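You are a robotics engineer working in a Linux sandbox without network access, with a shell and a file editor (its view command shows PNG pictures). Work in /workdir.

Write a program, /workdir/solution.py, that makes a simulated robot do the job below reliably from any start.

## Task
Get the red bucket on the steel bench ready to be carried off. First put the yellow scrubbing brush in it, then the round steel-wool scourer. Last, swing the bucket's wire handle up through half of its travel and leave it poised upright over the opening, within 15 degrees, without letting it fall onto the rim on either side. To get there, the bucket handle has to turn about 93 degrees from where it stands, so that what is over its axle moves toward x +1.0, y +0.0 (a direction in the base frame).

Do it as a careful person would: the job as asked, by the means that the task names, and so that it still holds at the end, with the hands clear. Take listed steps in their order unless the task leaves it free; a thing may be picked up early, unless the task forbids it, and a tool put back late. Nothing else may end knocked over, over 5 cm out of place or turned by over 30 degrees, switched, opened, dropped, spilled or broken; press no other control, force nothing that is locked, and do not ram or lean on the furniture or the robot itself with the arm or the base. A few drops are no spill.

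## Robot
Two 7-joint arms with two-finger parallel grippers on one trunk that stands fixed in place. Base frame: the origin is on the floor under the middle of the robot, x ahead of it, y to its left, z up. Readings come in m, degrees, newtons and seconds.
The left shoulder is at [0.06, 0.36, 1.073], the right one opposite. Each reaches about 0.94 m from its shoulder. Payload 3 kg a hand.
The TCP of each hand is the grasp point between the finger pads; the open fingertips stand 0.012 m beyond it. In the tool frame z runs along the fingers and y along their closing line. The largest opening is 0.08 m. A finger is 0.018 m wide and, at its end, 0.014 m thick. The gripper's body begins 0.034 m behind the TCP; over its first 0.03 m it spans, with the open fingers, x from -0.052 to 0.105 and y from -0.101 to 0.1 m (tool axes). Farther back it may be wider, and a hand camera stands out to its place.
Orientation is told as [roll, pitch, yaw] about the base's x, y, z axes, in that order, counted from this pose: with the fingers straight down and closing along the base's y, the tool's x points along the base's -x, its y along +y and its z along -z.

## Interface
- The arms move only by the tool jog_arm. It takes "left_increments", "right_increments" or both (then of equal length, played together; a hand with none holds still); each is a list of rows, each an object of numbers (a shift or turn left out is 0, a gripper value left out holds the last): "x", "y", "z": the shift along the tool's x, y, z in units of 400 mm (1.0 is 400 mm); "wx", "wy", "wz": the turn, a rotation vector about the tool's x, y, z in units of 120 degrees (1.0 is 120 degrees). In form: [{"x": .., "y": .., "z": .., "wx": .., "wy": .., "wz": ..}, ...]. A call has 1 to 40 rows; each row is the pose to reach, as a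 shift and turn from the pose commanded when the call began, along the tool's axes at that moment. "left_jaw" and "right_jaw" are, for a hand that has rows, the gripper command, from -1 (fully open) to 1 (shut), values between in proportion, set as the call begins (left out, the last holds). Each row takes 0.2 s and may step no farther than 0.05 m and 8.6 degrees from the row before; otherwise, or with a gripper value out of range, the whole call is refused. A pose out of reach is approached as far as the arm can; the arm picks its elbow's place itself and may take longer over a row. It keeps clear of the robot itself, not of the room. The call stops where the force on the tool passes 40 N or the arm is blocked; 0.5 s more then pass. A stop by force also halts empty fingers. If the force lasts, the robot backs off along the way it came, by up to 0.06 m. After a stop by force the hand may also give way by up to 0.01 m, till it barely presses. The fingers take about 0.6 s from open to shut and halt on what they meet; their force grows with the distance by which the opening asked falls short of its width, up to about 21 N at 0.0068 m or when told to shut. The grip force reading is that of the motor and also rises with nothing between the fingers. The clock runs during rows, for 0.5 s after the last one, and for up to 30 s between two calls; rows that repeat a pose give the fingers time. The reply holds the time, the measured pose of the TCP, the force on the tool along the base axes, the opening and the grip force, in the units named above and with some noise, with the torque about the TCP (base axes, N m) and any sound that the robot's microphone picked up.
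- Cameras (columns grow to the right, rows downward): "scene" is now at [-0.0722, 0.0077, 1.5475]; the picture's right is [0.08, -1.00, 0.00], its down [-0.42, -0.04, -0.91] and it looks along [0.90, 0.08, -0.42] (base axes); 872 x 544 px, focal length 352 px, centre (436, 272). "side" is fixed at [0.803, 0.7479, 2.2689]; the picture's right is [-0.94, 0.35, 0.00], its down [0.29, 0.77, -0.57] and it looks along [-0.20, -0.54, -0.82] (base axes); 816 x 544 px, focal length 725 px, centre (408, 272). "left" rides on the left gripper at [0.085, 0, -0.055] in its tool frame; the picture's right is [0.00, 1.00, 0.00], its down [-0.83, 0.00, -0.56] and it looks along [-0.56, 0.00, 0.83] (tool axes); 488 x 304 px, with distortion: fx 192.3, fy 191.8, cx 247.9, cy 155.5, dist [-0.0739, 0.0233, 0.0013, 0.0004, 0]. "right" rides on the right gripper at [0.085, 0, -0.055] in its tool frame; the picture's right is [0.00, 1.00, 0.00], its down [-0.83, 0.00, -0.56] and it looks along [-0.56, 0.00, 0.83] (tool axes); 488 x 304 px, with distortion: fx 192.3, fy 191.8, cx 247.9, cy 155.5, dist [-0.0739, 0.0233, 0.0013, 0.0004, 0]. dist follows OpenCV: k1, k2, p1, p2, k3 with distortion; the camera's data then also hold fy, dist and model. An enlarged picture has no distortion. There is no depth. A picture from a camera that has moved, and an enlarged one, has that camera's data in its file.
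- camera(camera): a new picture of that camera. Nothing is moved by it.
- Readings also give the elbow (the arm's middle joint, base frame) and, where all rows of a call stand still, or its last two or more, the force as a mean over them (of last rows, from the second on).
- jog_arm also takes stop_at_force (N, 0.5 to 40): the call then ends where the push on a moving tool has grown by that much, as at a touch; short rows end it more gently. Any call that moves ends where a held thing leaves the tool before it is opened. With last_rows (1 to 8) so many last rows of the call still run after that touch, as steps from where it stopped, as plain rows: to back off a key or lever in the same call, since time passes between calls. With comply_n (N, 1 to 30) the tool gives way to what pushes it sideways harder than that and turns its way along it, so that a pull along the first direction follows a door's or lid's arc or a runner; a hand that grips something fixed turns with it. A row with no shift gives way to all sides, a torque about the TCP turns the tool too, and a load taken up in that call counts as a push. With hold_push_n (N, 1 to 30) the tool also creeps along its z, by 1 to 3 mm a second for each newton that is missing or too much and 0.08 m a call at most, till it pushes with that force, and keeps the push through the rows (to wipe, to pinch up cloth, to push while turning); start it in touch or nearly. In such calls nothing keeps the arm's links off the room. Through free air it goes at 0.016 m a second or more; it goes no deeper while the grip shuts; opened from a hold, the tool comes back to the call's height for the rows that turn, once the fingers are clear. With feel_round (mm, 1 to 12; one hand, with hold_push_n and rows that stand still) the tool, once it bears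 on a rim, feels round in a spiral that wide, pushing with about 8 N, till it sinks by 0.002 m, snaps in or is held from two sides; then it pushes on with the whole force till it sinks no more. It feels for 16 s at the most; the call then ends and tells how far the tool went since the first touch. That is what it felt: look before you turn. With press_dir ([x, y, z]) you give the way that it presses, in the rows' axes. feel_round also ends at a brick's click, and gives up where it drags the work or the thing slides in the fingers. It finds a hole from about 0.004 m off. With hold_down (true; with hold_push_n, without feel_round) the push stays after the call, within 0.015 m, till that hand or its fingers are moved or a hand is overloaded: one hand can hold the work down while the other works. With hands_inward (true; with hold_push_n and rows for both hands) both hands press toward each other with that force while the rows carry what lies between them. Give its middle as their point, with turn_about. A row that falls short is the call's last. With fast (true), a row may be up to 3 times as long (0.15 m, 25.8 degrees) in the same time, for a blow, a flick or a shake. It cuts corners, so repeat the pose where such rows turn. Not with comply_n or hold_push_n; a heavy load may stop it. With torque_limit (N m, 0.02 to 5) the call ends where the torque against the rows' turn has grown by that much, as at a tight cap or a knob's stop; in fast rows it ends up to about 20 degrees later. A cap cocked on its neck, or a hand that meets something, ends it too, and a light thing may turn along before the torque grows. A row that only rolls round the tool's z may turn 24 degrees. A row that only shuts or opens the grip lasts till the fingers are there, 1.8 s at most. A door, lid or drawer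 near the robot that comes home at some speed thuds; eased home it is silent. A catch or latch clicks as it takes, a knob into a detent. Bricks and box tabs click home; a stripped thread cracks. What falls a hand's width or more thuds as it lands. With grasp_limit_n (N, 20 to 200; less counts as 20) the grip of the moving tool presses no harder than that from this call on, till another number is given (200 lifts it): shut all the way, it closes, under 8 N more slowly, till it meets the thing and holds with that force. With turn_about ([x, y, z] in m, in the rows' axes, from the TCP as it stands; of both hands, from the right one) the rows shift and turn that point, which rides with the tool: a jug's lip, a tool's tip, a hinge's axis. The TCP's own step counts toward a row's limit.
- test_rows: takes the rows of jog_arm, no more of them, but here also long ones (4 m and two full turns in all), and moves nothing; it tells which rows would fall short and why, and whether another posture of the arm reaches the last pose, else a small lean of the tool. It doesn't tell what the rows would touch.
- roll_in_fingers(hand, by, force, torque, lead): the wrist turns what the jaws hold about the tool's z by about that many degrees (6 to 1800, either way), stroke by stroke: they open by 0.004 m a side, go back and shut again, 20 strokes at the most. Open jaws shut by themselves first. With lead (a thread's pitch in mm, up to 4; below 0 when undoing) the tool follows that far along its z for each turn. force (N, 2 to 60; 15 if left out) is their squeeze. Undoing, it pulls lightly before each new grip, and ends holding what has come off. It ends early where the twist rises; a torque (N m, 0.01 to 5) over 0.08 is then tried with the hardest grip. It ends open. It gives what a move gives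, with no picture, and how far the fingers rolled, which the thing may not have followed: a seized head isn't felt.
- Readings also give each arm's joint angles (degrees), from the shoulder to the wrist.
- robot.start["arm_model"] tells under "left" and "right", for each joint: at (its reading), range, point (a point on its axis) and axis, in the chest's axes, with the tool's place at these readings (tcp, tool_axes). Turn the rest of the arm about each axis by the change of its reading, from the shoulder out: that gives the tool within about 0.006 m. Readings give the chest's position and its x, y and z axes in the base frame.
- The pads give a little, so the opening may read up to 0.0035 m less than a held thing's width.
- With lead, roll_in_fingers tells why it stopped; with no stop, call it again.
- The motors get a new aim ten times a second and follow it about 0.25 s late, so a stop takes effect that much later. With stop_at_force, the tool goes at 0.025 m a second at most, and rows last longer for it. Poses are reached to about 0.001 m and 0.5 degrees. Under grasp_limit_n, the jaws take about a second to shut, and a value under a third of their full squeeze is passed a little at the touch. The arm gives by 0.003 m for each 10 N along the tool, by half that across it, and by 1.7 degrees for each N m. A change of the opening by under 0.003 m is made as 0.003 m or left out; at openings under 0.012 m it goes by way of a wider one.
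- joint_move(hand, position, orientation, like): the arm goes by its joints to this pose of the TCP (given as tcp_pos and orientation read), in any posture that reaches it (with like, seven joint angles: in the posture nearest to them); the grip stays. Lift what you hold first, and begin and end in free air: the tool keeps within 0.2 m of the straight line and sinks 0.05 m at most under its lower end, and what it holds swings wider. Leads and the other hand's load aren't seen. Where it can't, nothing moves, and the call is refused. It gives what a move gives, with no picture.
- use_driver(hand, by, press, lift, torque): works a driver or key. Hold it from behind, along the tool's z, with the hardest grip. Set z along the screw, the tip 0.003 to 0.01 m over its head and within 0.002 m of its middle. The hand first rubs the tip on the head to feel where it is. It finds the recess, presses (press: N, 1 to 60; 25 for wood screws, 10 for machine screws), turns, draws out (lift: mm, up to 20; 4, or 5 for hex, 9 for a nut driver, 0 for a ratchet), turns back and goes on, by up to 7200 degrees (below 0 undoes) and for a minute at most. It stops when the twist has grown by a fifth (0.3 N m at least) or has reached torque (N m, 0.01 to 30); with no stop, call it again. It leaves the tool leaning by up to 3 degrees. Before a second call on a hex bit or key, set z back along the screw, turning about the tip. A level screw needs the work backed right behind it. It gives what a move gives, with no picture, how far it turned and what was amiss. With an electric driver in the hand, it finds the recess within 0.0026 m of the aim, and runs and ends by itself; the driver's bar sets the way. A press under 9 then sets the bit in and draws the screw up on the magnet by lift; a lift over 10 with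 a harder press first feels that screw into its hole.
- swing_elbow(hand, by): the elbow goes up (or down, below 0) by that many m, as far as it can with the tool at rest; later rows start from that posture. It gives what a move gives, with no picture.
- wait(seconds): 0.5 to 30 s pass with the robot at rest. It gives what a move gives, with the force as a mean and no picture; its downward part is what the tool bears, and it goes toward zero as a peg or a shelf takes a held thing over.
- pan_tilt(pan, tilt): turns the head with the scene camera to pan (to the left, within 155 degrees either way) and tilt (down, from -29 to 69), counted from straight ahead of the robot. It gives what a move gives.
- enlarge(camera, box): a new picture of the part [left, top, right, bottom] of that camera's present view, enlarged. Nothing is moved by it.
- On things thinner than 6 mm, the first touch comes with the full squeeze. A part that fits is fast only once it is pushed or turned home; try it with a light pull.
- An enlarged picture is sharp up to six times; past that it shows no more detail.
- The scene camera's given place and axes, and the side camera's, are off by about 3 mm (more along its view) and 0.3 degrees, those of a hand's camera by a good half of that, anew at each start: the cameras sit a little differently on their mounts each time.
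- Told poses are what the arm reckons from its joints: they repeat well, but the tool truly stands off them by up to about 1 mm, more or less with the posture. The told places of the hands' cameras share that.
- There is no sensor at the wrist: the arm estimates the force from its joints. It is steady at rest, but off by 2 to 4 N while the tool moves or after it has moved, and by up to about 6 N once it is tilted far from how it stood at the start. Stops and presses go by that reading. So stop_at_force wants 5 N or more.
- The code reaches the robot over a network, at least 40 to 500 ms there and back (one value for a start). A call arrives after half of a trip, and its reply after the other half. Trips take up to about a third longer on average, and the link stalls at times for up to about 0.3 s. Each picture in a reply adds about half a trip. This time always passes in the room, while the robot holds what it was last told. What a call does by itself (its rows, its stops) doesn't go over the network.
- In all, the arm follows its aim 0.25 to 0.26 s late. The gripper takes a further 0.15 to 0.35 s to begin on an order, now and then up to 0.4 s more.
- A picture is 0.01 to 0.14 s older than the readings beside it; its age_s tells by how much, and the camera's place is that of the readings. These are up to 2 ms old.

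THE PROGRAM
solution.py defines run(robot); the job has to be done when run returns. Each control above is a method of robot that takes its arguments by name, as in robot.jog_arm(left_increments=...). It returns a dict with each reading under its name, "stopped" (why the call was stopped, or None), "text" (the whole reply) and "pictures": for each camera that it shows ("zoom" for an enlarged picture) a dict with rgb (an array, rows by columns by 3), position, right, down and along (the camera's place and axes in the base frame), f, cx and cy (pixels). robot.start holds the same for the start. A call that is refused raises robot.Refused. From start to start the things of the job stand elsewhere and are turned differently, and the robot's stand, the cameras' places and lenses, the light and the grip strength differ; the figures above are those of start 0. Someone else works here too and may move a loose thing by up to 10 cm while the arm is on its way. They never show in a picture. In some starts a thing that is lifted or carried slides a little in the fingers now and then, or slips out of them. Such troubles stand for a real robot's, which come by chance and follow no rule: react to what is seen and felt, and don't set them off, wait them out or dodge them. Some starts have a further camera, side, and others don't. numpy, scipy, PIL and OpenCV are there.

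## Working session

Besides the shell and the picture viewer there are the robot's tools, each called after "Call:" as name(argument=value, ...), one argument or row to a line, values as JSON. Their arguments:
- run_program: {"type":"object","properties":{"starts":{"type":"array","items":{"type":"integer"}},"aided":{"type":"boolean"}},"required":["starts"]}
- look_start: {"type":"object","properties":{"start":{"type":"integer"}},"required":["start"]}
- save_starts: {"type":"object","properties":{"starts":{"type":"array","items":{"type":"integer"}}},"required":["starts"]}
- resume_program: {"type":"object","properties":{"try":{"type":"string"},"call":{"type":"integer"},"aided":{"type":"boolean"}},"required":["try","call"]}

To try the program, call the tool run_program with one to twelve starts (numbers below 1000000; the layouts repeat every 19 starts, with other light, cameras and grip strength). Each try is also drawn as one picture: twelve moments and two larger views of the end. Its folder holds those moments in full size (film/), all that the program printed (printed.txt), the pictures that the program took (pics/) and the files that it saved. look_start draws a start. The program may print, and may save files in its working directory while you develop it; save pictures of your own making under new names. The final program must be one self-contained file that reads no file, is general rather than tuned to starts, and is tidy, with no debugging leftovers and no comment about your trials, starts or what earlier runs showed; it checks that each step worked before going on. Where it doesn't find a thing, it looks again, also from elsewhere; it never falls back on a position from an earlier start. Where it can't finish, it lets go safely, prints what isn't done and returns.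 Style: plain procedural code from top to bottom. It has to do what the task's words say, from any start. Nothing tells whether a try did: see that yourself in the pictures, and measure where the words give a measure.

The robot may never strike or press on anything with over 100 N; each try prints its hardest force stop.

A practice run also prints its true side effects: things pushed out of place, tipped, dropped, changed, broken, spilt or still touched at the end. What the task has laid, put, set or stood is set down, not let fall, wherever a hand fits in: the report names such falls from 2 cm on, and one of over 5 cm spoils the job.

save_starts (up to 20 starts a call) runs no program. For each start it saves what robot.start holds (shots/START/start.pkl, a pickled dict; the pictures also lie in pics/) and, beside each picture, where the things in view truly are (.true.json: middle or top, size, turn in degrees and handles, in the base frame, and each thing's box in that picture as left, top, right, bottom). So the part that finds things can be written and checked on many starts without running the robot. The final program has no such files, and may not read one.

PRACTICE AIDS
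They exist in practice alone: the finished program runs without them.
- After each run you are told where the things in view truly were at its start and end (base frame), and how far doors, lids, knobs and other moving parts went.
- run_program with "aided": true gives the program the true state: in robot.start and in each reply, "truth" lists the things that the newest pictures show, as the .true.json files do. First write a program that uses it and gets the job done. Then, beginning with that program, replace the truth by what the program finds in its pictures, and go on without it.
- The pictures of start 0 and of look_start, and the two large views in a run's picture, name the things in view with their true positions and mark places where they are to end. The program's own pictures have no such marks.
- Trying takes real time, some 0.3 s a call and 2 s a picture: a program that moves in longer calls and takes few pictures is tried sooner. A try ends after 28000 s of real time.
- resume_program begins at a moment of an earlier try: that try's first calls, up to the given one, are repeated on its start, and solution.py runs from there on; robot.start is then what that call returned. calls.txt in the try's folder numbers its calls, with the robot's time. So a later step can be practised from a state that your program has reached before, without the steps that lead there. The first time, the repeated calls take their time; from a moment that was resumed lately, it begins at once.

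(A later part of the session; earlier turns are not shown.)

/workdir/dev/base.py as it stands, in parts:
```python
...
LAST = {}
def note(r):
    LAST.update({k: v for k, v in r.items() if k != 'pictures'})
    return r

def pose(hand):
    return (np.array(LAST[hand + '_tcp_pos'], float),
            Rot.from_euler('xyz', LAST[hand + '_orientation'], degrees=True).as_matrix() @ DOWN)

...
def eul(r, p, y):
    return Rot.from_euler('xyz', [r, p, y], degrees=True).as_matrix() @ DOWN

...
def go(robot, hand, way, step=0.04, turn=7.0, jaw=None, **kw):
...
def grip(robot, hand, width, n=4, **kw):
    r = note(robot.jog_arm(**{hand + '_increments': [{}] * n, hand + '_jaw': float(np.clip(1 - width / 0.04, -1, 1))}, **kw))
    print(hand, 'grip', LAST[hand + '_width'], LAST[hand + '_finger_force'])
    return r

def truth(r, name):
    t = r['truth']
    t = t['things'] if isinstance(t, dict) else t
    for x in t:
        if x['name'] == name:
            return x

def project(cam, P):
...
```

Call:
run_program(
  starts=[0],
  aided=true,
)

```text
start 0: the program ran to its end; ended at 18 s after 17 calls; force stops 0; side effects: none; picture: runs/002_start0/film.png
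truly, at the start (base frame, m): scrubbing brush middle [0.69, -0.424, 0.897], turned -126.0 degrees; bucket middle [0.705, 0.099, 0.987], turned -90.0 degrees; steel scourer middle [0.591, 0.31, 0.872], turned -58.0 degrees; bucket handle middle [0.572, 0.099, 1.093], turned to 93.0 degrees (shut 93.0, open -93.0)
truly, at the end (base frame, m): scrubbing brush middle [0.69, -0.424, 0.897], turned -126.0 degrees; bucket middle [0.705, 0.099, 0.987], turned -90.0 degrees; steel scourer middle [0.591, 0.31, 0.872], turned -58.0 degrees; bucket handle middle [0.572, 0.099, 1.093], turned to 93.0 degrees (shut 93.0, open -93.0); coffee mug middle [0.84, -0.36, 0.902], turned -60.0 degrees; baked-on ramekin middle [0.83, -0.5, 0.878], turned -90.0 degrees; scouring pad middle [0.95, -0.44, 0.86], turned -90.0 degrees; utensil drawer middle [0.719, -0.205, 0.704], slid to 0.0 (shut 0.0, open 0.4)
truly, parts that move: bucket handle turns from 93 (shut) to -93 (open) degrees: 93 at the start, 93 to 93 on the way, 93 at the end; utensil drawer slides from 0 (shut) to 400 (open) mm: 0 at the start, 0 to 0 on the way, 0 at the end
]), 'f': 1806.4, 'cx': 525.8, 'cy': -41.1, 'age_s': 0.093, 'rgb': (544, 872, 3)}
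side bucket {'position': array([0.803 , 0.7479, 2.2689]), 'right': array([-0.9357,  0.3527,  0.    ]), 'down': array([ 0.2891,  0.767 , -0.5729]), 'along': array([-0.2021, -0.5361, -0.8196]), 'f': 1951.6, 'cx': 597.9, 'cy': -13.5, 'age_s': 0.087, 'rgb': (544, 816, 3)}
side scrubbing brush {'position': array([0.803 , 0.7479, 2.2689]), 'right': array([-0.9357,  0.3527,  0.    ]), 'down': array([ 0.2891,  0.767 , -0.5729]), 'along': array([-0.2021, -0.5361, -0.8196]), 'f': 4106.5, 'cx': 1124.8, 'cy': 612.0, 'age_s': 0.11, 'rgb': (544, 816, 3)}
side steel scourer {'position': array([0.803 , 0.7479, 2.2689]), 'right': array([-0.9357,  0.3527,  0.    ]), 'down': array([ 0.2891,  0.767 , -0.5729]), 'along': array([-0.2021, -0.5361, -0.8196]), 'f': 4022.7, 'cx': 285.9, 'cy': -866.0, 'age_s': 0.106, 'rgb': (544, 816, 3)}
side bucket handle {'position': array([0.803 , 0.7479, 2.2689]), 'right': array([-0.9357,  0.3527,  0.    ]), 'down': array([ 0.2891,  0.767 , -0.5729]), 'along': array([-0.2021, -0.5361, -0.8196]), 'f': 3079.9, 'cx': 437.8, 'cy': 25.5, 'age_s': 0.093, 'rgb': (544, 816, 3)}
4.25 times; it has an f, cx and cy of its own
left at [0.6548 0.0996 1.3002] [ -0.1 -14.8  -0.1] err [-0.0002  0.0006  0.0002] F [-0.9, -1.7, 1.9] w 0.0801 q [22.7, 10.6, 3.2, 75.1, -6.9, 81.0, 26.0] stop None
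time_s: 8.6
left_tcp_pos: [0.6548, 0.0996, 1.3002]
left_orientation: [-0.1, -14.8, -0.1]
left_ft_force: [-0.9, -1.7, 1.9]
left_ft_torque: [0.43, 0.05, 0.01]
left_width: 0.0801
left_finger_force: 0.0
left_joint angles: [22.7, 10.6, 3.2, 75.1, -6.9, 81.0, 26.0]
left_elbow: [0.187, 0.3021, 1.3679]
right_tcp_pos: [0.3064, -0.1368, 1.4758]
right_orientation: [0.0, 0.0, 0.0]
right_ft_force: [-0.2, -1.6, 1.6]
right_ft_torque: [0.23, -0.07, -0.07]
right_width: 0.0801
right_finger_force: 0.1
right_joint angles: [31.3, -19.5, 6.7, 75.0, 2.7, 124.3, 39.1]
right_elbow: [0.0312, -0.3659, 1.3979]
left joints allow a turn about the tool's z of: [230.0, -90.0]
chest position: [-0.0002, -0.0, 1.0731]
chest axes: [[1.0, 0.0, 0.0003], [0.0, 1.0, 0.0], [-0.0003, 0.0, 1.0]]
head pan, tilt: [4.8, 25.1] []
right at [ 0.6206 -0.4209  1.0806] [ 0.   0.  -0.1] err [ 0.0006 -0.0009  0.0006] F [-0.4, -1.2, 1.3] w 0.0801 q [17.3, 2.6, -23.9, 114.1, 1.2, 63.5, -7.0] stop None
right hand would fall short: row 1 (row 1: the arm is stretched; short by 0.073 m and 0.0 degrees; no clear posture reaches the last pose from here)
```

```bash
cd /workdir; ls runs/002_start0 runs/002_start0/pics; cat runs/002_start0/calls.txt | cut -c1-150; cat > dev/mont.py <<'EOF'
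import sys
from PIL import Image, ImageDraw
out, cols, w = sys.argv[1], int(sys.argv[2]), int(sys.argv[3])
fs = sys.argv[4:]
ims = [Image.open(f).convert('RGB') for f in fs]
h = max(int(i.height * w / i.width) for i in ims)
W = Image.new('RGB', (w * cols, h * ((len(ims) + cols - 1) // cols)))
for k, (im, f) in enumerate(zip(ims, fs)):
    im = im.resize((w, int(im.height * w / im.width)), Image.LANCZOS)
    ImageDraw.Draw(im).text((4, 4), f[-36:], fill=(0, 255, 0))
    W.paste(im, ((k % cols) * w, (k // cols) * h))
W.save(out)
EOF
python3 dev/mont.py viz/a.png 2 800 $(ls runs/002_start0/pics/*zoom*.png | head -8)
```

```text
runs/002_start0:
calls.txt
film
film.png
pics
printed.txt
solution.py

runs/002_start0/pics:
000_left.json
000_left.png
000_right.json
000_right.png
000_scene.json
000_scene.png
000_side.json
000_side.png
001_zoom.json
001_zoom.png
002_zoom.json
002_zoom.png
003_zoom.json
003_zoom.png
004_zoom.json
004_zoom.png
005_zoom.json
005_zoom.png
006_zoom.json
006_zoom.png
007_zoom.json
007_zoom.png
008_zoom.json
008_zoom.png
011_left.json
011_left.png
012_zoom.json
012_zoom.png
013_side.json
013_side.png
015_scene.json
015_scene.png
017_right.json
017_right.png
019_zoom.json
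019_zoom.png
1 0.3 s enlarge
2 1.1 s enlarge
3 1.8 s enlarge
4 2.4 s enlarge
5 3.2 s enlarge
6 3.9 s enlarge
7 4.6 s enlarge
8 5.3 s enlarge
9 8.6 s jog_arm
10 9.0 s camera
11 9.8 s enlarge
12 10.5 s camera
13 11.2 s camera
14 15.8 s jog_arm
15 16.2 s camera
16 16.9 s enlarge
17 17.6 s test_rows
```

View /workdir/viz/a.png

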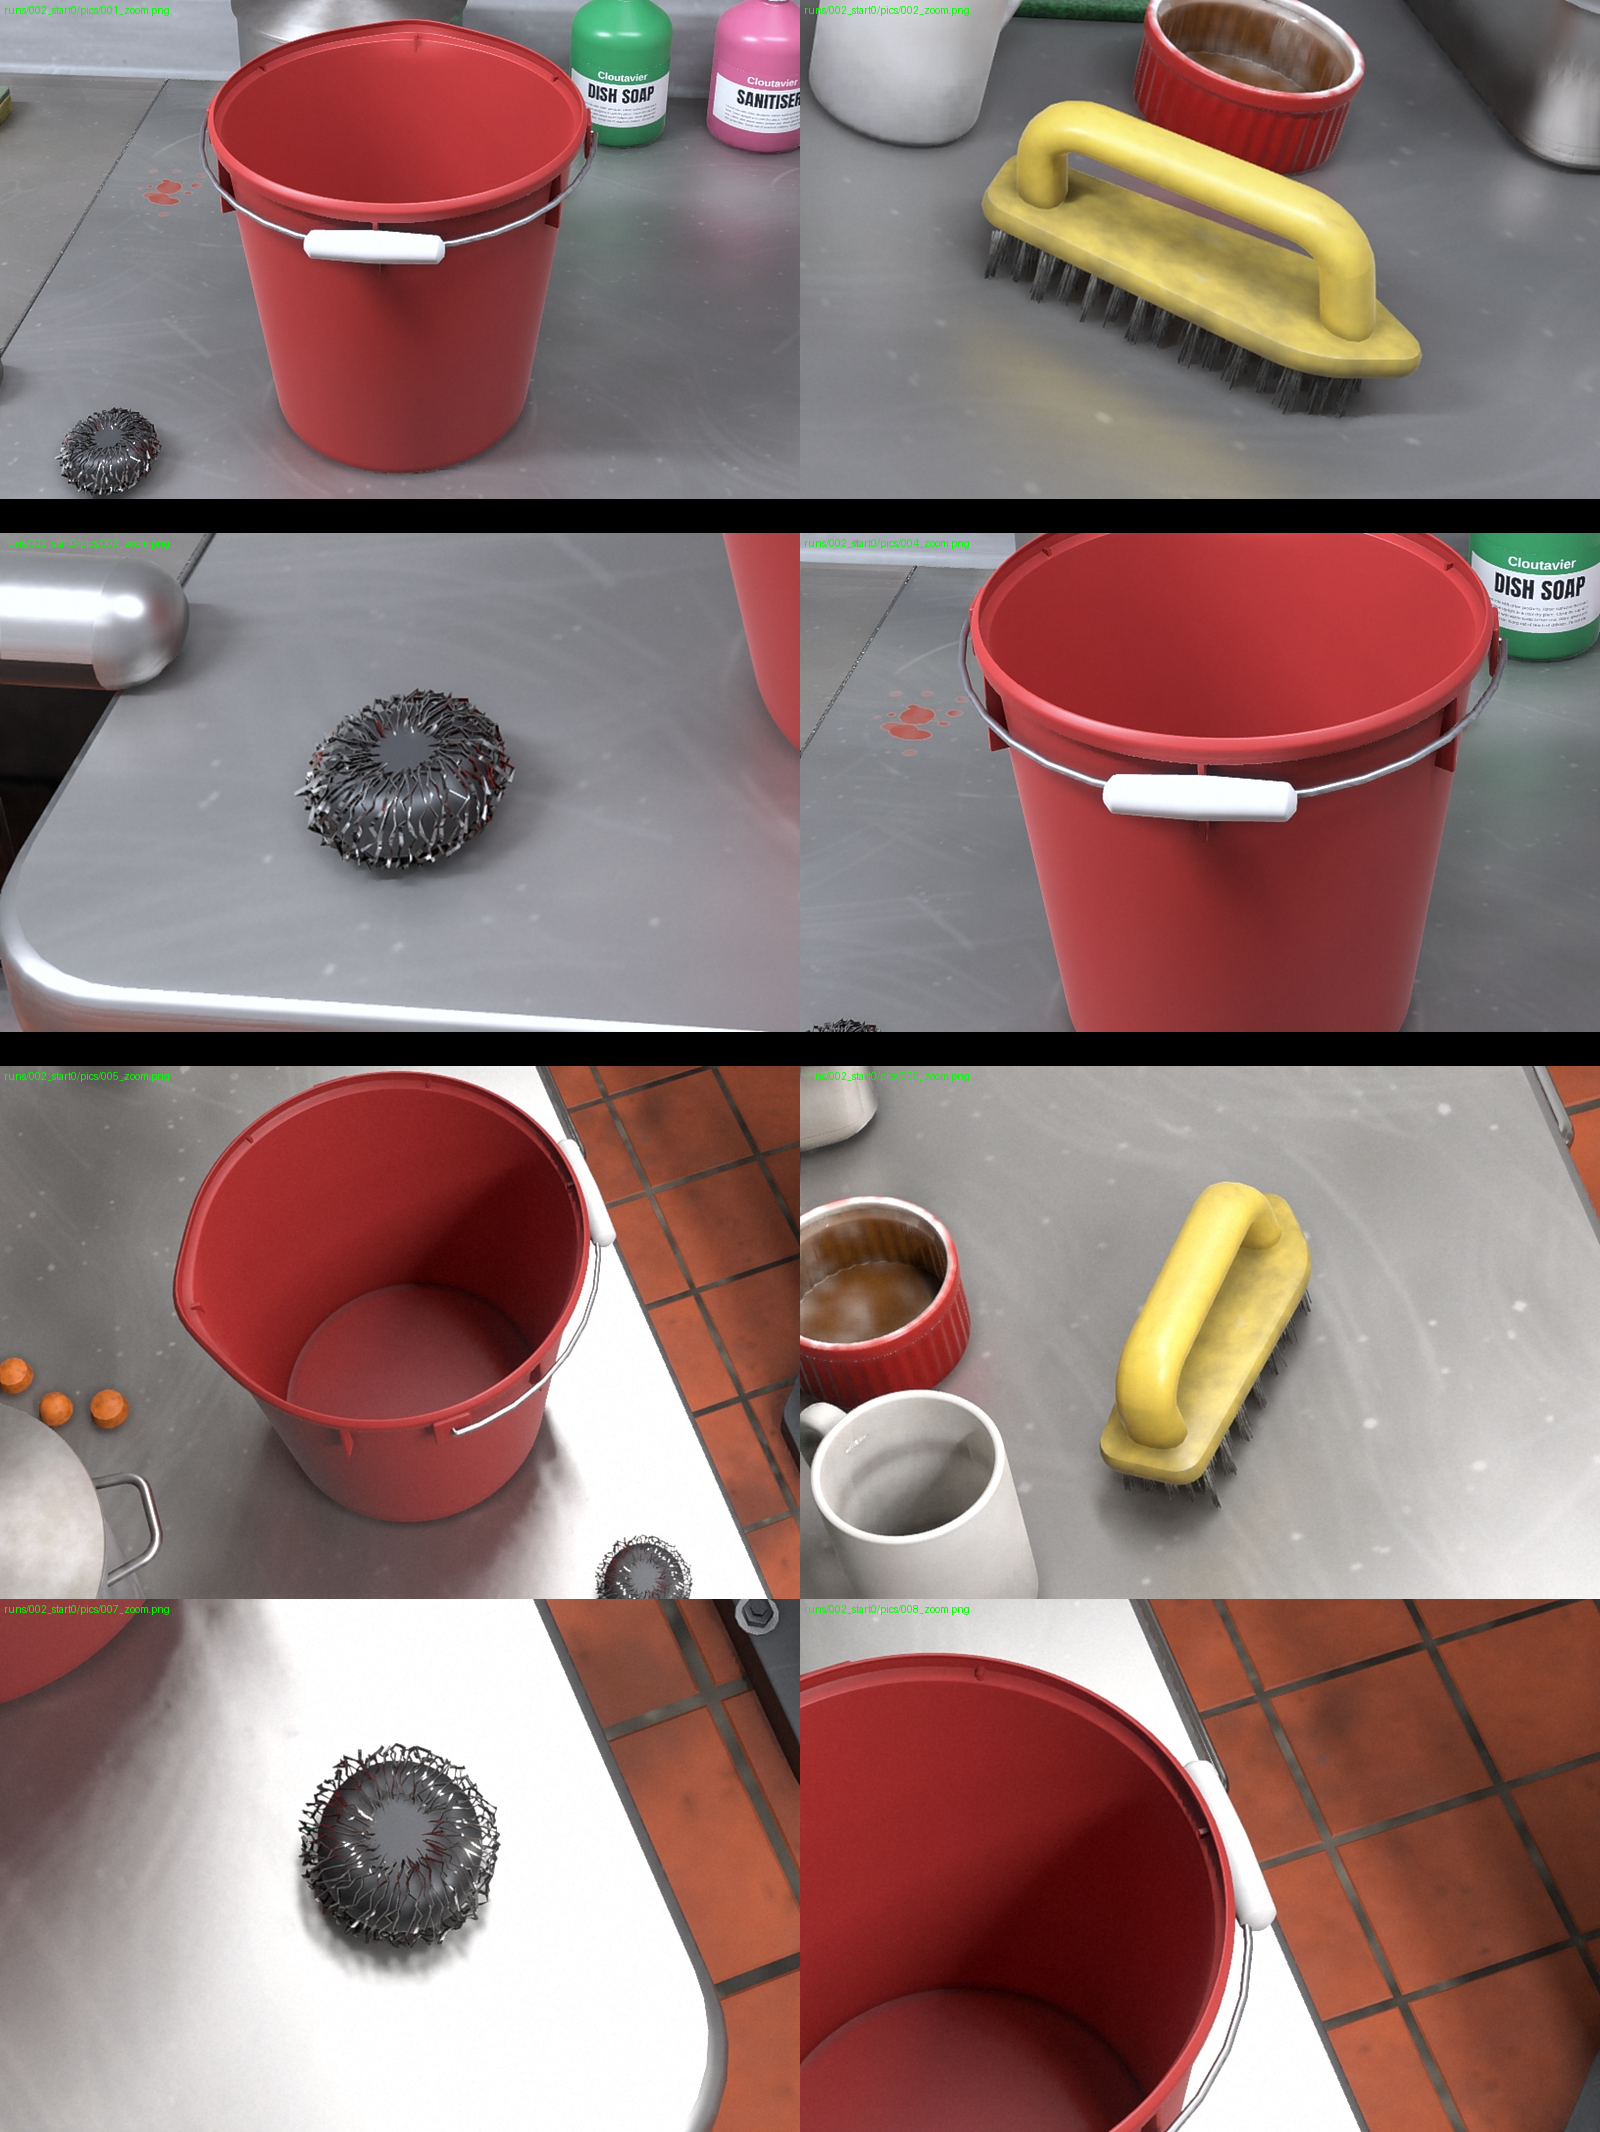

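```bash
cd /workdir; cat > dev/tools.py <<'EOF'
import json, numpy as np, cv2, sys
sys.path.insert(0, '/workdir/dev')
from PIL import Image
def load(p):
    c = json.load(open(p.replace('.png', '.json')))
    for k in ('position', 'right', 'down', 'along', 'dist'):
        if k in c: c[k] = np.array(c[k], float)
    c['rgb'] = np.array(Image.open(p).convert('RGB'))
    return c
def circ(c, r, z, n=200):
    a = np.linspace(0, 2 * np.pi, n)
    return np.c_[c[0] + r * np.cos(a), c[1] + r * np.sin(a), np.full(n, z)]
def dots(im, uv, col, s=1, r=1):
    for u, v in np.atleast_2d(uv):
        if abs(u) < 1e4 and abs(v) < 1e4:
            cv2.circle(im, (int(round((u + .0) * s)), int(round((v + .0) * s))), r, col, -1)
EOF
python3 - <<'EOF'
import sys; sys.path.insert(0,'dev')
from tools import *; from base import *
out=[]
for n in ('001_zoom','005_zoom','012_zoom','019_zoom'):
    c=load(f'runs/002_start0/pics/{n}.png'); im=c['rgb'].copy(); print(im.shape,c['f'])
    b=(0.705,0.099)
    for r,z,col in ((0.135,1.12,(0,255,0)),(0.125,1.12,(0,255,255)),(0.1,0.862,(255,255,0)),(0.09,0.862,(0,0,255))):
        dots(im,project(c,circ(b,r,z,90)),col)
    dots(im,project(c,[[0.559,0.099+d,1.092] for d in (-.04,0,.04)]),(0,0,0),r=2)
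    Image.fromarray(im).save(f'viz/t_{n}.png')
EOF
python3 dev/mont.py viz/a.png 2 872 viz/t_001_zoom.png viz/t_005_zoom.png viz/t_012_zoom.png viz/t_019_zoom.png runs/002_start0/pics/013_side.png runs/002_start0/pics/015_scene.png
```

```text
(544, 872, 3) 1311.5
(544, 816, 3) 1951.6
(308, 488, 3) 183.1
(308, 488, 3) 282.7
```

View /workdir/viz/a.png

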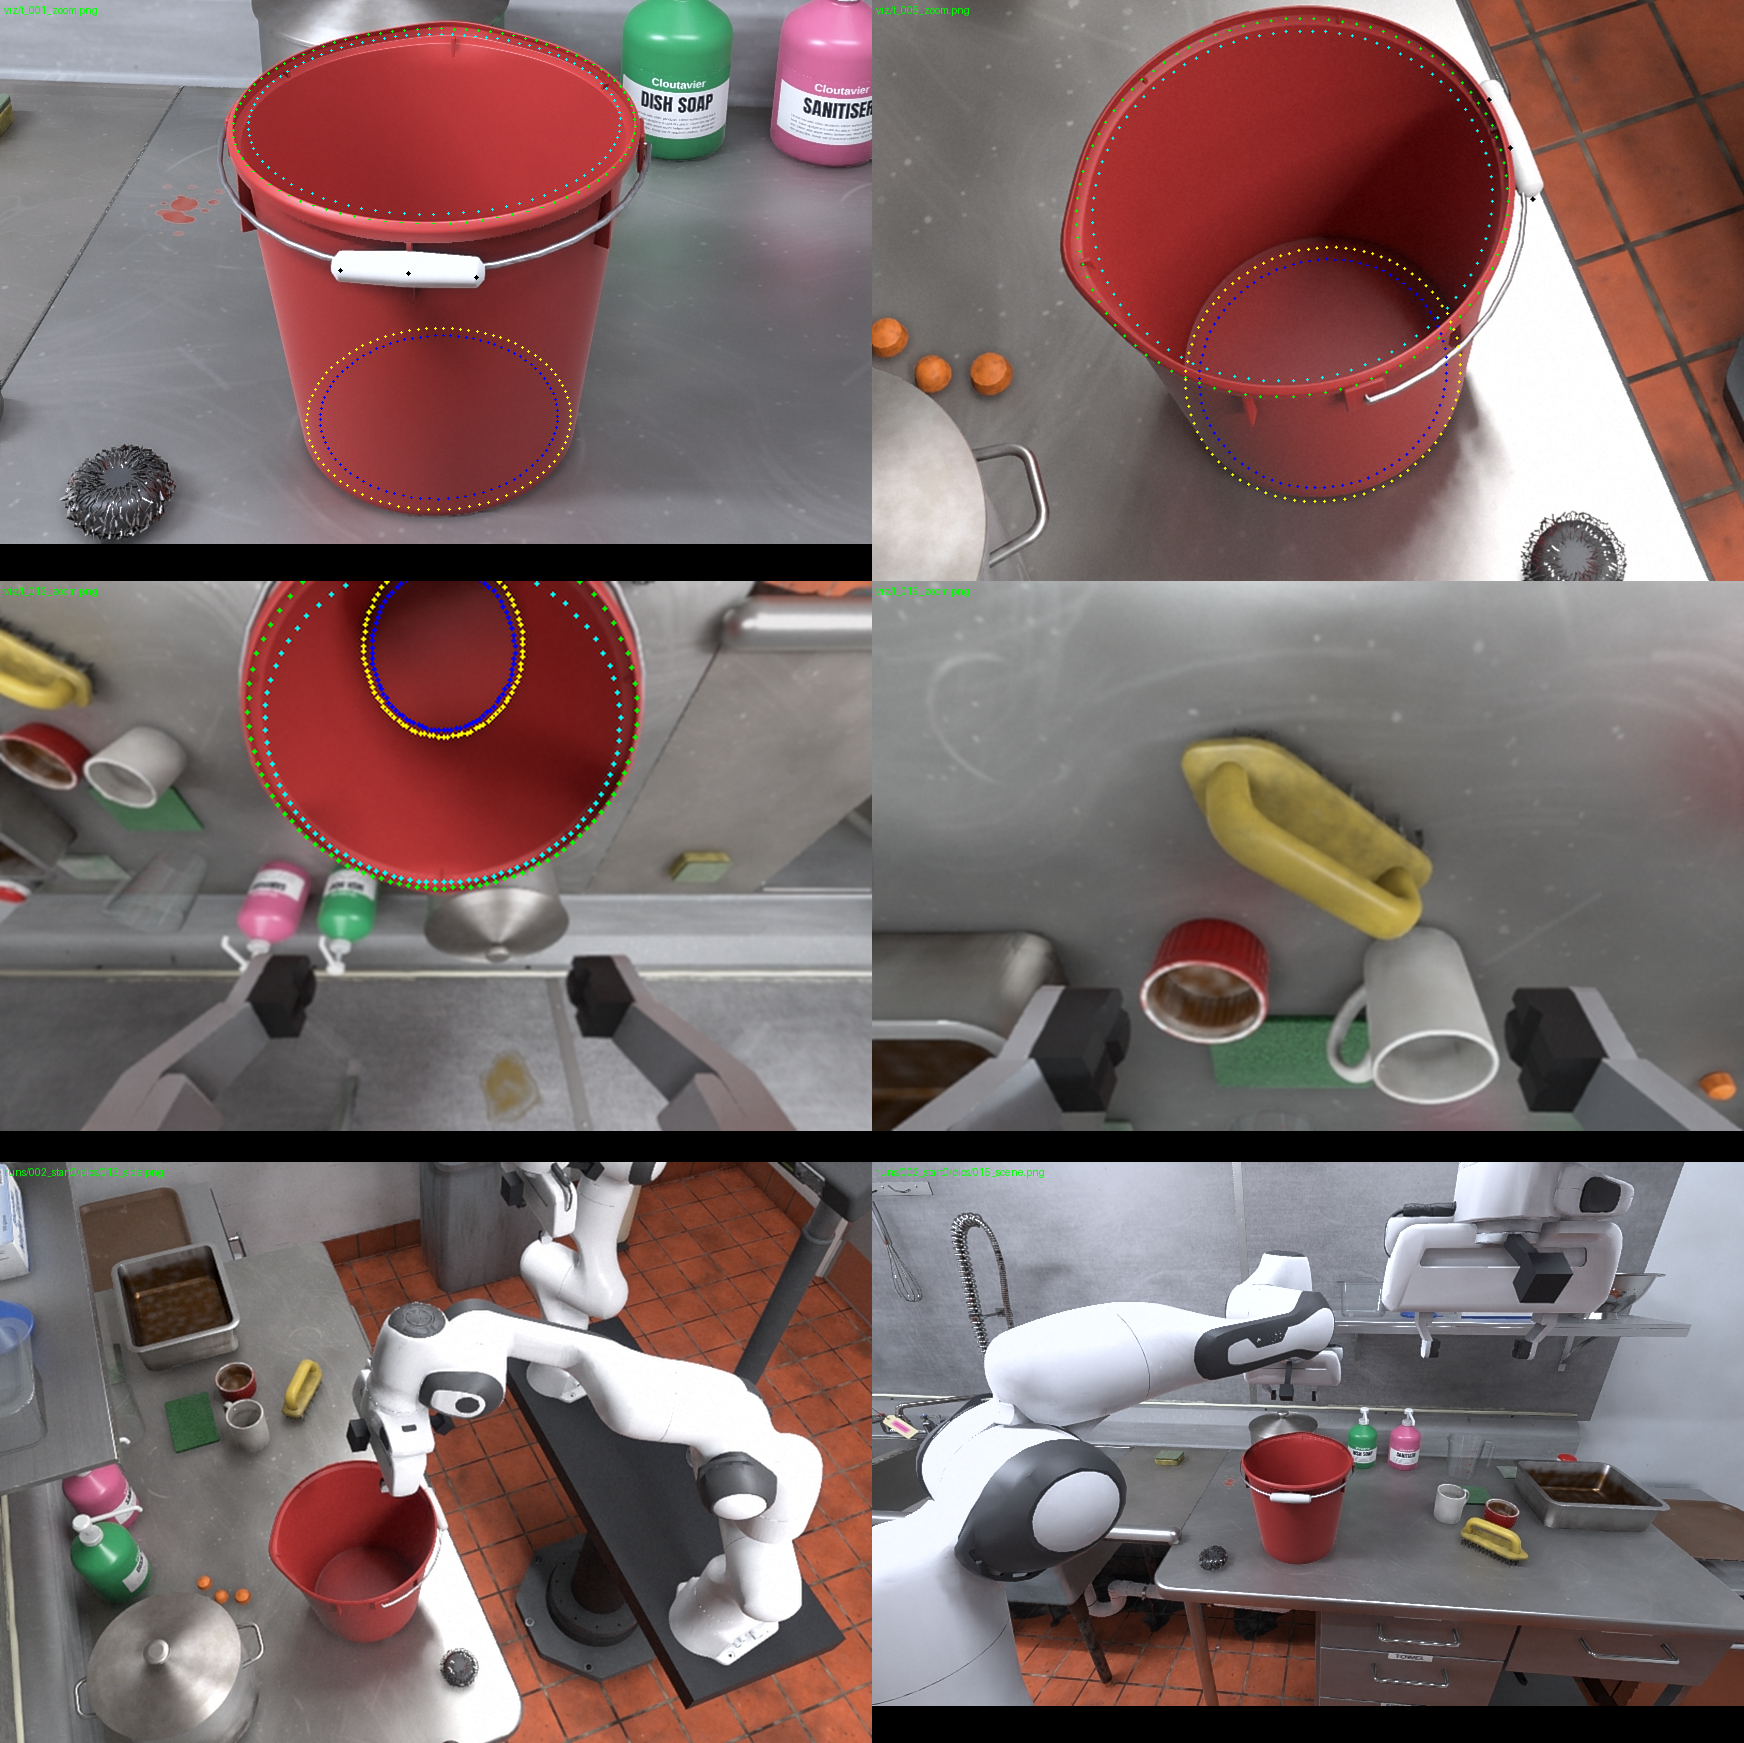

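```bash
cd /workdir; cat > dev/e2.py <<'EOF'

def run(robot):
    s = note(robot.start)
    b = np.array(truth(s, 'bucket')['centre'])
    t = truth(s, 'scrubbing brush'); h = np.array(t['handles'][0]); c = np.array(t['centre'])
    yaw = (t['yaw'] + 90) % 180 - 90
    R = eul(0, 0, yaw)
    go(robot, 'right', [([0.55, -0.42, 1.3], R), ([c[0], c[1], 1.02], R)])
    go(robot, 'right', [([c[0], c[1], 0.93], R)], step=0.02)
    robot.camera(camera='right')
    grip(robot, 'right', 0, 6)
    go(robot, 'right', [([c[0], c[1], 1.25], R)])
    robot.camera(camera='right')
    R = eul(0, 0, 35)
    go(robot, 'right', [([b[0], b[1], 1.25], R), ([b[0], b[1], 1.05], R)])
    robot.camera(camera='right')
    r = go(robot, 'right', [([b[0], b[1], 0.92], R)], stop_at_force=5)
    print(r['text'], truth(r, 'bucket'))
    robot.camera(camera='right'); robot.camera(camera='scene'); robot.enlarge(camera='side', box=[200, 200, 500, 460])
    r = grip(robot, 'right', 0.05, 6)
    print(r['text'])
    p, _ = pose('right')
    go(robot, 'right', [([p[0], p[1], 1.25], R), ([0.5, -0.35, 1.3], R)])
    c = np.array(truth(s, 'steel scourer')['centre'])
    R = eul(0, 0, 30)
    go(robot, 'left', [([0.5, 0.35, 1.3], R), ([c[0], c[1], 1.0], R)])
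    robot.camera(camera='left')
    go(robot, 'left', [([c[0], c[1], 0.877], R)], step=0.02)
    robot.camera(camera='left')
    grip(robot, 'left', 0, 6)
    go(robot, 'left', [([c[0], c[1], 1.25], R)])
    robot.camera(camera='left')
    R = eul(0, 0, -20)
    go(robot, 'left', [([b[0], b[1], 1.25], R), ([b[0], b[1], 1.05], R)])
    r = go(robot, 'left', [([b[0], b[1], 1.0], R)], stop_at_force=5)
    robot.camera(camera='left'); robot.camera(camera='scene'); robot.enlarge(camera='side', box=[200, 200, 500, 460])
    r = grip(robot, 'left', 0.08, 6)
    print(r['text'])
    p, _ = pose('left')
    go(robot, 'left', [([p[0], p[1], 1.25], R)])
    robot.camera(camera='left')
    go(robot, 'left', [([0.4, 0.35, 1.3], R)])
    robot.enlarge(camera='side', box=[200, 200, 500, 460])
EOF
cat dev/base.py dev/e2.py > solution.py
```

```text
(no output)
```

Call:
run_program(
  starts=[0],
  aided=true,
)

```text
start 0: the program ran to its end; ended at 66 s after 31 calls; force stops 1, the hardest at 42 N; side effects: none; picture: runs/003_start0/film.png
truly, at the start (base frame, m): scrubbing brush middle [0.69, -0.424, 0.897], turned -126.0 degrees; bucket middle [0.705, 0.099, 0.987], turned -90.0 degrees; steel scourer middle [0.591, 0.31, 0.872], turned -58.0 degrees; bucket handle middle [0.572, 0.099, 1.093], turned to 93.0 degrees (shut 93.0, open -93.0)
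truly, at the end (base frame, m): scrubbing brush middle [0.751, -0.465, 0.897], turned -121.0 degrees; bucket middle [0.712, 0.09, 0.987], turned -92.0 degrees; steel scourer middle [0.705, 0.155, 0.876], turned -97.0 degrees; bucket handle middle [0.58, 0.094, 1.093], turned to 93.0 degrees (shut 93.0, open -93.0); carrot end middle [0.935, 0.025, 0.863], turned -10.0 degrees; carrot end middle [0.975, 0.01, 0.863], turned -90.0 degrees; stock pot lid middle [1.06, 0.19, 1.069], turned 0.0 degrees; dish soap pump middle [1.131, -0.1, 1.074], slid to -0.0 (shut 0.0, open 0.02); carrot end middle [1.0, -0.03, 0.863], turned -50.0 degrees
truly, parts that move: bucket handle turns from 93 (shut) to -93 (open) degrees: 93 at the start, 93 to 93 on the way, 93 at the end; utensil drawer slides from 0 (shut) to 400 (open) mm: 0 at the start, 0 to 0 on the way, 0 at the end; cutlery drawer slides from 0 (shut) to 400 (open) mm: 0 at the start, 0 to 0 on the way, 0 at the end; dish soap pump slides from 0 (shut) to 20 (open) mm: -0 at the start, -0 to -0 on the way, -0 at the end
stops so far: 1, the hardest at 42 N
right at [ 0.7012 -0.0193  1.1995] [-0.  -0.2 36.6] err [ 0.2012  0.3307 -0.1005] F [-0.3, 0.2, -0.2] w 0.0498 q [32.6, 48.8, -15.8, 25.7, 12.3, 106.0, -11.0] stop None
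left at [0.5906 0.3098 0.9996] [-0.2  0.1 30. ] err [-0.0004 -0.0002 -0.0004] F [-1.0, -0.4, 0.8] w 0.0801 q [14.6, 2.3, -9.3, 127.0, 0.8, 50.7, 34.8] stop None
left at [0.5907 0.3106 0.8775] [ 0.   0.  29.9] err [-0.0003  0.0006  0.0005] F [-2.7, -1.0, 2.1] w 0.0801 q [16.8, 15.4, -11.2, 130.8, 5.4, 34.1, 31.5] stop None
left grip 0.0442 18.4
left at [0.592  0.3107 1.2493] [ 0.1  0.  29.9] err [ 0.001   0.0007 -0.0007] F [-1.6, -2.2, 1.7] w 0.0431 q [16.6, -4.3, -10.7, 97.3, -0.9, 87.0, 35.8] stop None
left at [0.6982 0.1393 1.2533] [ -3.3  -0.7 -14.1] err [-0.0068  0.0403  0.2033] F [1.4, 34.5, 7.7] w 0.0431 q [-13.4, 37.4, 59.3, 52.4, -29.6, 102.2, 17.6] stop None
left at [0.6995 0.1393 1.2456] [ -4.5  -0.9 -13.9] err [-0.0055  0.0403  0.2456] F [-1.3, -0.5, 0.7] w 0.0431 q [-20.5, 48.0, 82.6, 53.7, -47.0, 106.0, 24.3] stop stopped in row 1 (left hand): the force on the tool changed by as much as was asked (hand on the other arm); the commanded pose now lies on the row's line, as far along as the tool got
left grip 0.0801 0.0
time_s: 58.8
left_tcp_pos: [0.6989, 0.1389, 1.2464]
left_orientation: [-4.7, -0.9, -14.0]
left_ft_force: [-1.3, -0.9, 1.2]
left_mean force: [-1.36, -0.96, 1.18]
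left_ft_torque: [0.09, -0.27, -0.27]
left_width: 0.0801
left_finger_force: 0.0
left_joint angles: [-20.7, 48.0, 82.7, 53.9, -46.8, 105.9, 24.3]
left_elbow: [0.315, 0.369, 1.2767]
right_tcp_pos: [0.717, -0.0295, 1.2004]
right_orientation: [2.5, -3.0, 38.7]
right_ft_force: [0.4, -0.8, 0.6]
right_mean force: [0.47, -0.92, 0.63]
right_ft_torque: [0.4, -0.14, -0.1]
right_width: 0.0498
right_finger_force: 0.1
right_joint angles: [29.9, 48.4, -13.5, 26.8, 13.7, 103.2, -14.4]
right_elbow: [0.321, -0.2332, 1.223]
left joints allow a turn about the tool's z of: [230.0, -100.0]
chest position: [0.0002, 0.0001, 1.0729]
chest axes: [[1.0, 0.0, 0.0], [0.0, 1.0, 0.0], [0.0, 0.0, 1.0]]
head pan, tilt: [4.8, 25.1]
heard: thud
stops so far: 1, the hardest at 42 N
left at [0.7001 0.1414 1.2508] [ -0.8   0.  -19.5] err [0.0012 0.0025 0.0008] F [5.4, 3.1, 4.2] w 0.0801 q [-15.4, 47.6, 79.5, 48.3, -50.0, 110.1, 16.9] stop None
left at [0.401  0.3484 1.301 ] [  0.6   0.2 -20.2] err [ 0.001  -0.0016  0.001 ] F [0.1, -0.5, 1.1] w 0.0801 q [-93.8, 62.0, 142.4, 114.4, -37.4, 116.8, 27.4] stop None
```

```bash
cd /workdir; grep -E "^(right at|right grip|left at|stopped|heard)" runs/003_start0/printed.txt | cut -c1-420 | head -12; sed -n 7,12p runs/003_start0/printed.txt | cut -c1-400
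```

```text
right at [ 0.6889 -0.4242  1.0208] [ 0.1 -0.1 54. ] err [-0.0011 -0.0002  0.0008] F [-0.2, -0.8, 0.4] w 0.0801 q [25.9, 20.5, -35.5, 103.0, 13.6, 60.8, -68.6] stop None
right at [ 0.6944 -0.4253  0.9471] [-3.6 -0.7 54. ] err [ 0.0044 -0.0013  0.0171] F [-3.3, -2.2, 33.1] w 0.0801 q [24.4, 25.4, -32.7, 108.6, 16.7, 47.4, -70.3] stop None
right grip 0.0246 1.7
right at [ 0.6903 -0.4248  1.2527] [ 0.2 -0.2 54. ] err [ 0.0003 -0.0008  0.0027] F [-2.5, -1.7, 1.4] w 0.0339 q [21.9, 19.1, -36.5, 70.0, 11.5, 94.4, -66.2] stop None
right at [ 0.6998 -0.0844  1.2489] [-0.1 -0.1 41.9] err [-0.0052 -0.1834  0.1989] F [-1.1, -1.2, 0.4] w 0.0339 q [30.4, 41.7, -19.7, 30.9, 13.6, 108.5, -22.0] stop None
right at [ 0.7021 -0.0183  1.1323] [ 0.   0.2 39.4] err [-0.0029 -0.1173  0.2123] F [-0.5, -0.9, 1.9] w 0.0339 q [39.2, 36.9, -18.9, 57.7, 11.1, 87.2, -16.1] stop stopped in row 4 (right hand): the force on the tool changed by as much as was asked; the commanded pose now lies on the row's line, as far along as the tool got
stopped in row 4 (right hand): the force on the tool changed by as much as was asked; the commanded pose now lies on the row's line, as far along as the tool got {'name': 'bucket', 'centre': [0.705, 0.099, 0.987], 'size': [0.28, 0.276, 0.265], 'yaw': -90.0, 'tilt': 0, 'foot_top_z': [0.855, 1.12]}
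right grip 0.0498 0.0
right at [ 0.7012 -0.0193  1.1995] [-0.  -0.2 36.6] err [ 0.2012  0.3307 -0.1005] F [-0.3, 0.2, -0.2] w 0.0498 q [32.6, 48.8, -15.8, 25.7, 12.3, 106.0, -11.0] stop None
left at [0.5906 0.3098 0.9996] [-0.2  0.1 30. ] err [-0.0004 -0.0002 -0.0004] F [-1.0, -0.4, 0.8] w 0.0801 q [14.6, 2.3, -9.3, 127.0, 0.8, 50.7, 34.8] stop None
left at [0.5907 0.3106 0.8775] [ 0.   0.  29.9] err [-0.0003  0.0006  0.0005] F [-2.7, -1.0, 2.1] w 0.0801 q [16.8, 15.4, -11.2, 130.8, 5.4, 34.1, 31.5] stop None
left at [0.592  0.3107 1.2493] [ 0.1  0.  29.9] err [ 0.001   0.0007 -0.0007] F [-1.6, -2.2, 1.7] w 0.0431 q [16.6, -4.3, -10.7, 97.3, -0.9, 87.0, 35.8] stop None
time_s: 24.4
left_tcp_pos: [0.3043, 0.142, 1.4608]
left_orientation: [0.0, -0.1, -0.1]
left_ft_force: [0.5, 2.0, 1.3]
left_ft_torque: [-0.07, -0.04, -0.15]
left_width: 0.0801
```

View /workdir/runs/003_start0/film.png

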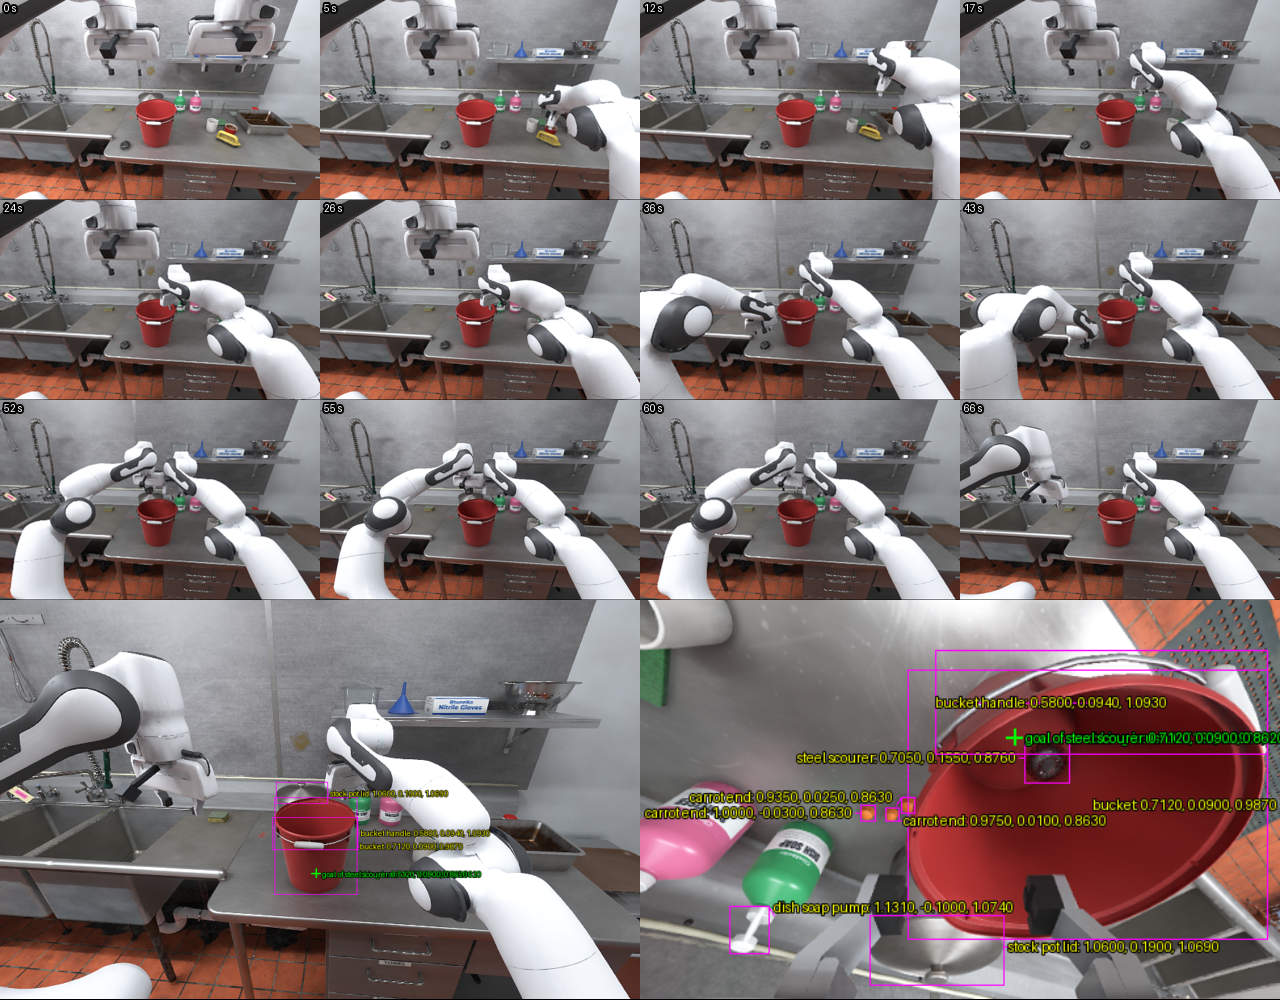

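```bash
cd /workdir; ls runs/003_start0/pics runs/003_start0/film | grep png | tr '\n' ' '; python3 dev/mont.py viz/a.png 3 488 $(ls runs/003_start0/pics/*right.png | sed -n 2,3p) $(ls runs/003_start0/pics/*left.png | sed -n 2,4p) $(ls runs/003_start0/film/* | sed -n 2p)
```

```text
00_0s.png 01_5s.png 02_12s.png 03_17s.png 04_24s.png 05_26s.png 06_36s.png 07_43s.png 08_52s.png 09_55s.png 10_60s.png 11_66s.png 000_left.png 000_right.png 000_scene.png 000_side.png 004_right.png 008_right.png 010_right.png 014_right.png 015_scene.png 016_zoom.png 022_left.png 024_left.png 028_left.png 032_left.png 033_scene.png 034_zoom.png 038_left.png 040_zoom.png 
```

View /workdir/viz/a.png

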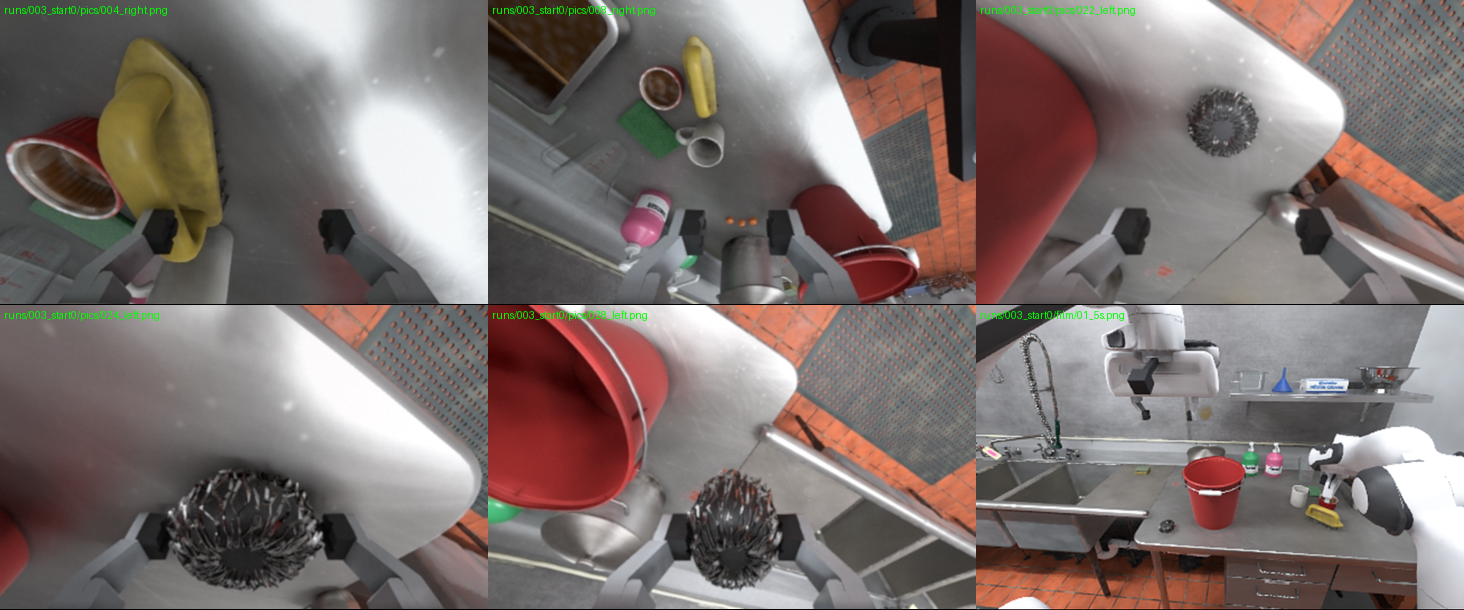

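```bash
cd /workdir; cat > dev/e3.py <<'EOF'
import pickle
def run(robot):
    s = note(robot.start)
    log = []
    def shot(cam, hand, half):
        r = robot.camera(camera=cam)
        p, R = pose(hand)
        c0 = r['pictures'][cam]
        m = p - R[:, 2] * 0.13
        c = project(c0, m)
        h = c0['f'] / ((m - c0['position']) @ c0['along']) * half
        H, W = c0['rgb'].shape[:2]
        r = robot.enlarge(camera=cam, box=[max(0, int(c[0] - h * 1.5)), max(0, int(c[1] - h)), min(W, int(c[0] + h * 1.5)), min(H, int(c[1] + h))])
        log.append((hand, dict(LAST), r['pictures']['zoom']))
    go(robot, 'left', [([0.3, 0.5, 1.4], eul(0, 0, 0))])
    go(robot, 'right', [([0.55, -0.12, 1.32], eul(0, 0, 90))])
    shot('scene', 'right', 0.2); shot('side', 'right', 0.22)
    go(robot, 'right', [([0.55, -0.12, 1.32], eul(0, 0, 0))])
    shot('scene', 'right', 0.2); shot('side', 'right', 0.22)
    go(robot, 'right', [([0.5, 0.0, 1.35], eul(90, 0, 0) @ Rot.from_euler('z', 90, degrees=True).as_matrix())])
    shot('scene', 'right', 0.2); shot('side', 'right', 0.22)
    r = note(robot.joint_move(hand='right', position=[0.45, -0.45, 1.3], orientation=[0, 0, 0], like=[0, 0, 0, 90, 0, 90, 0]))
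    print(r['text'])
    r = note(robot.joint_move(hand='left', position=[0.55, 0.12, 1.32], orientation=[0, 0, -90], like=[26, 0, 0, 90, 0, 90, -60]))
    print(r['text'])
    shot('scene', 'left', 0.2); shot('side', 'left', 0.22)
    pickle.dump(log, open('arm.pkl', 'wb'))
EOF
cat dev/base.py dev/e3.py > solution.py
```

```text
(no output)
```

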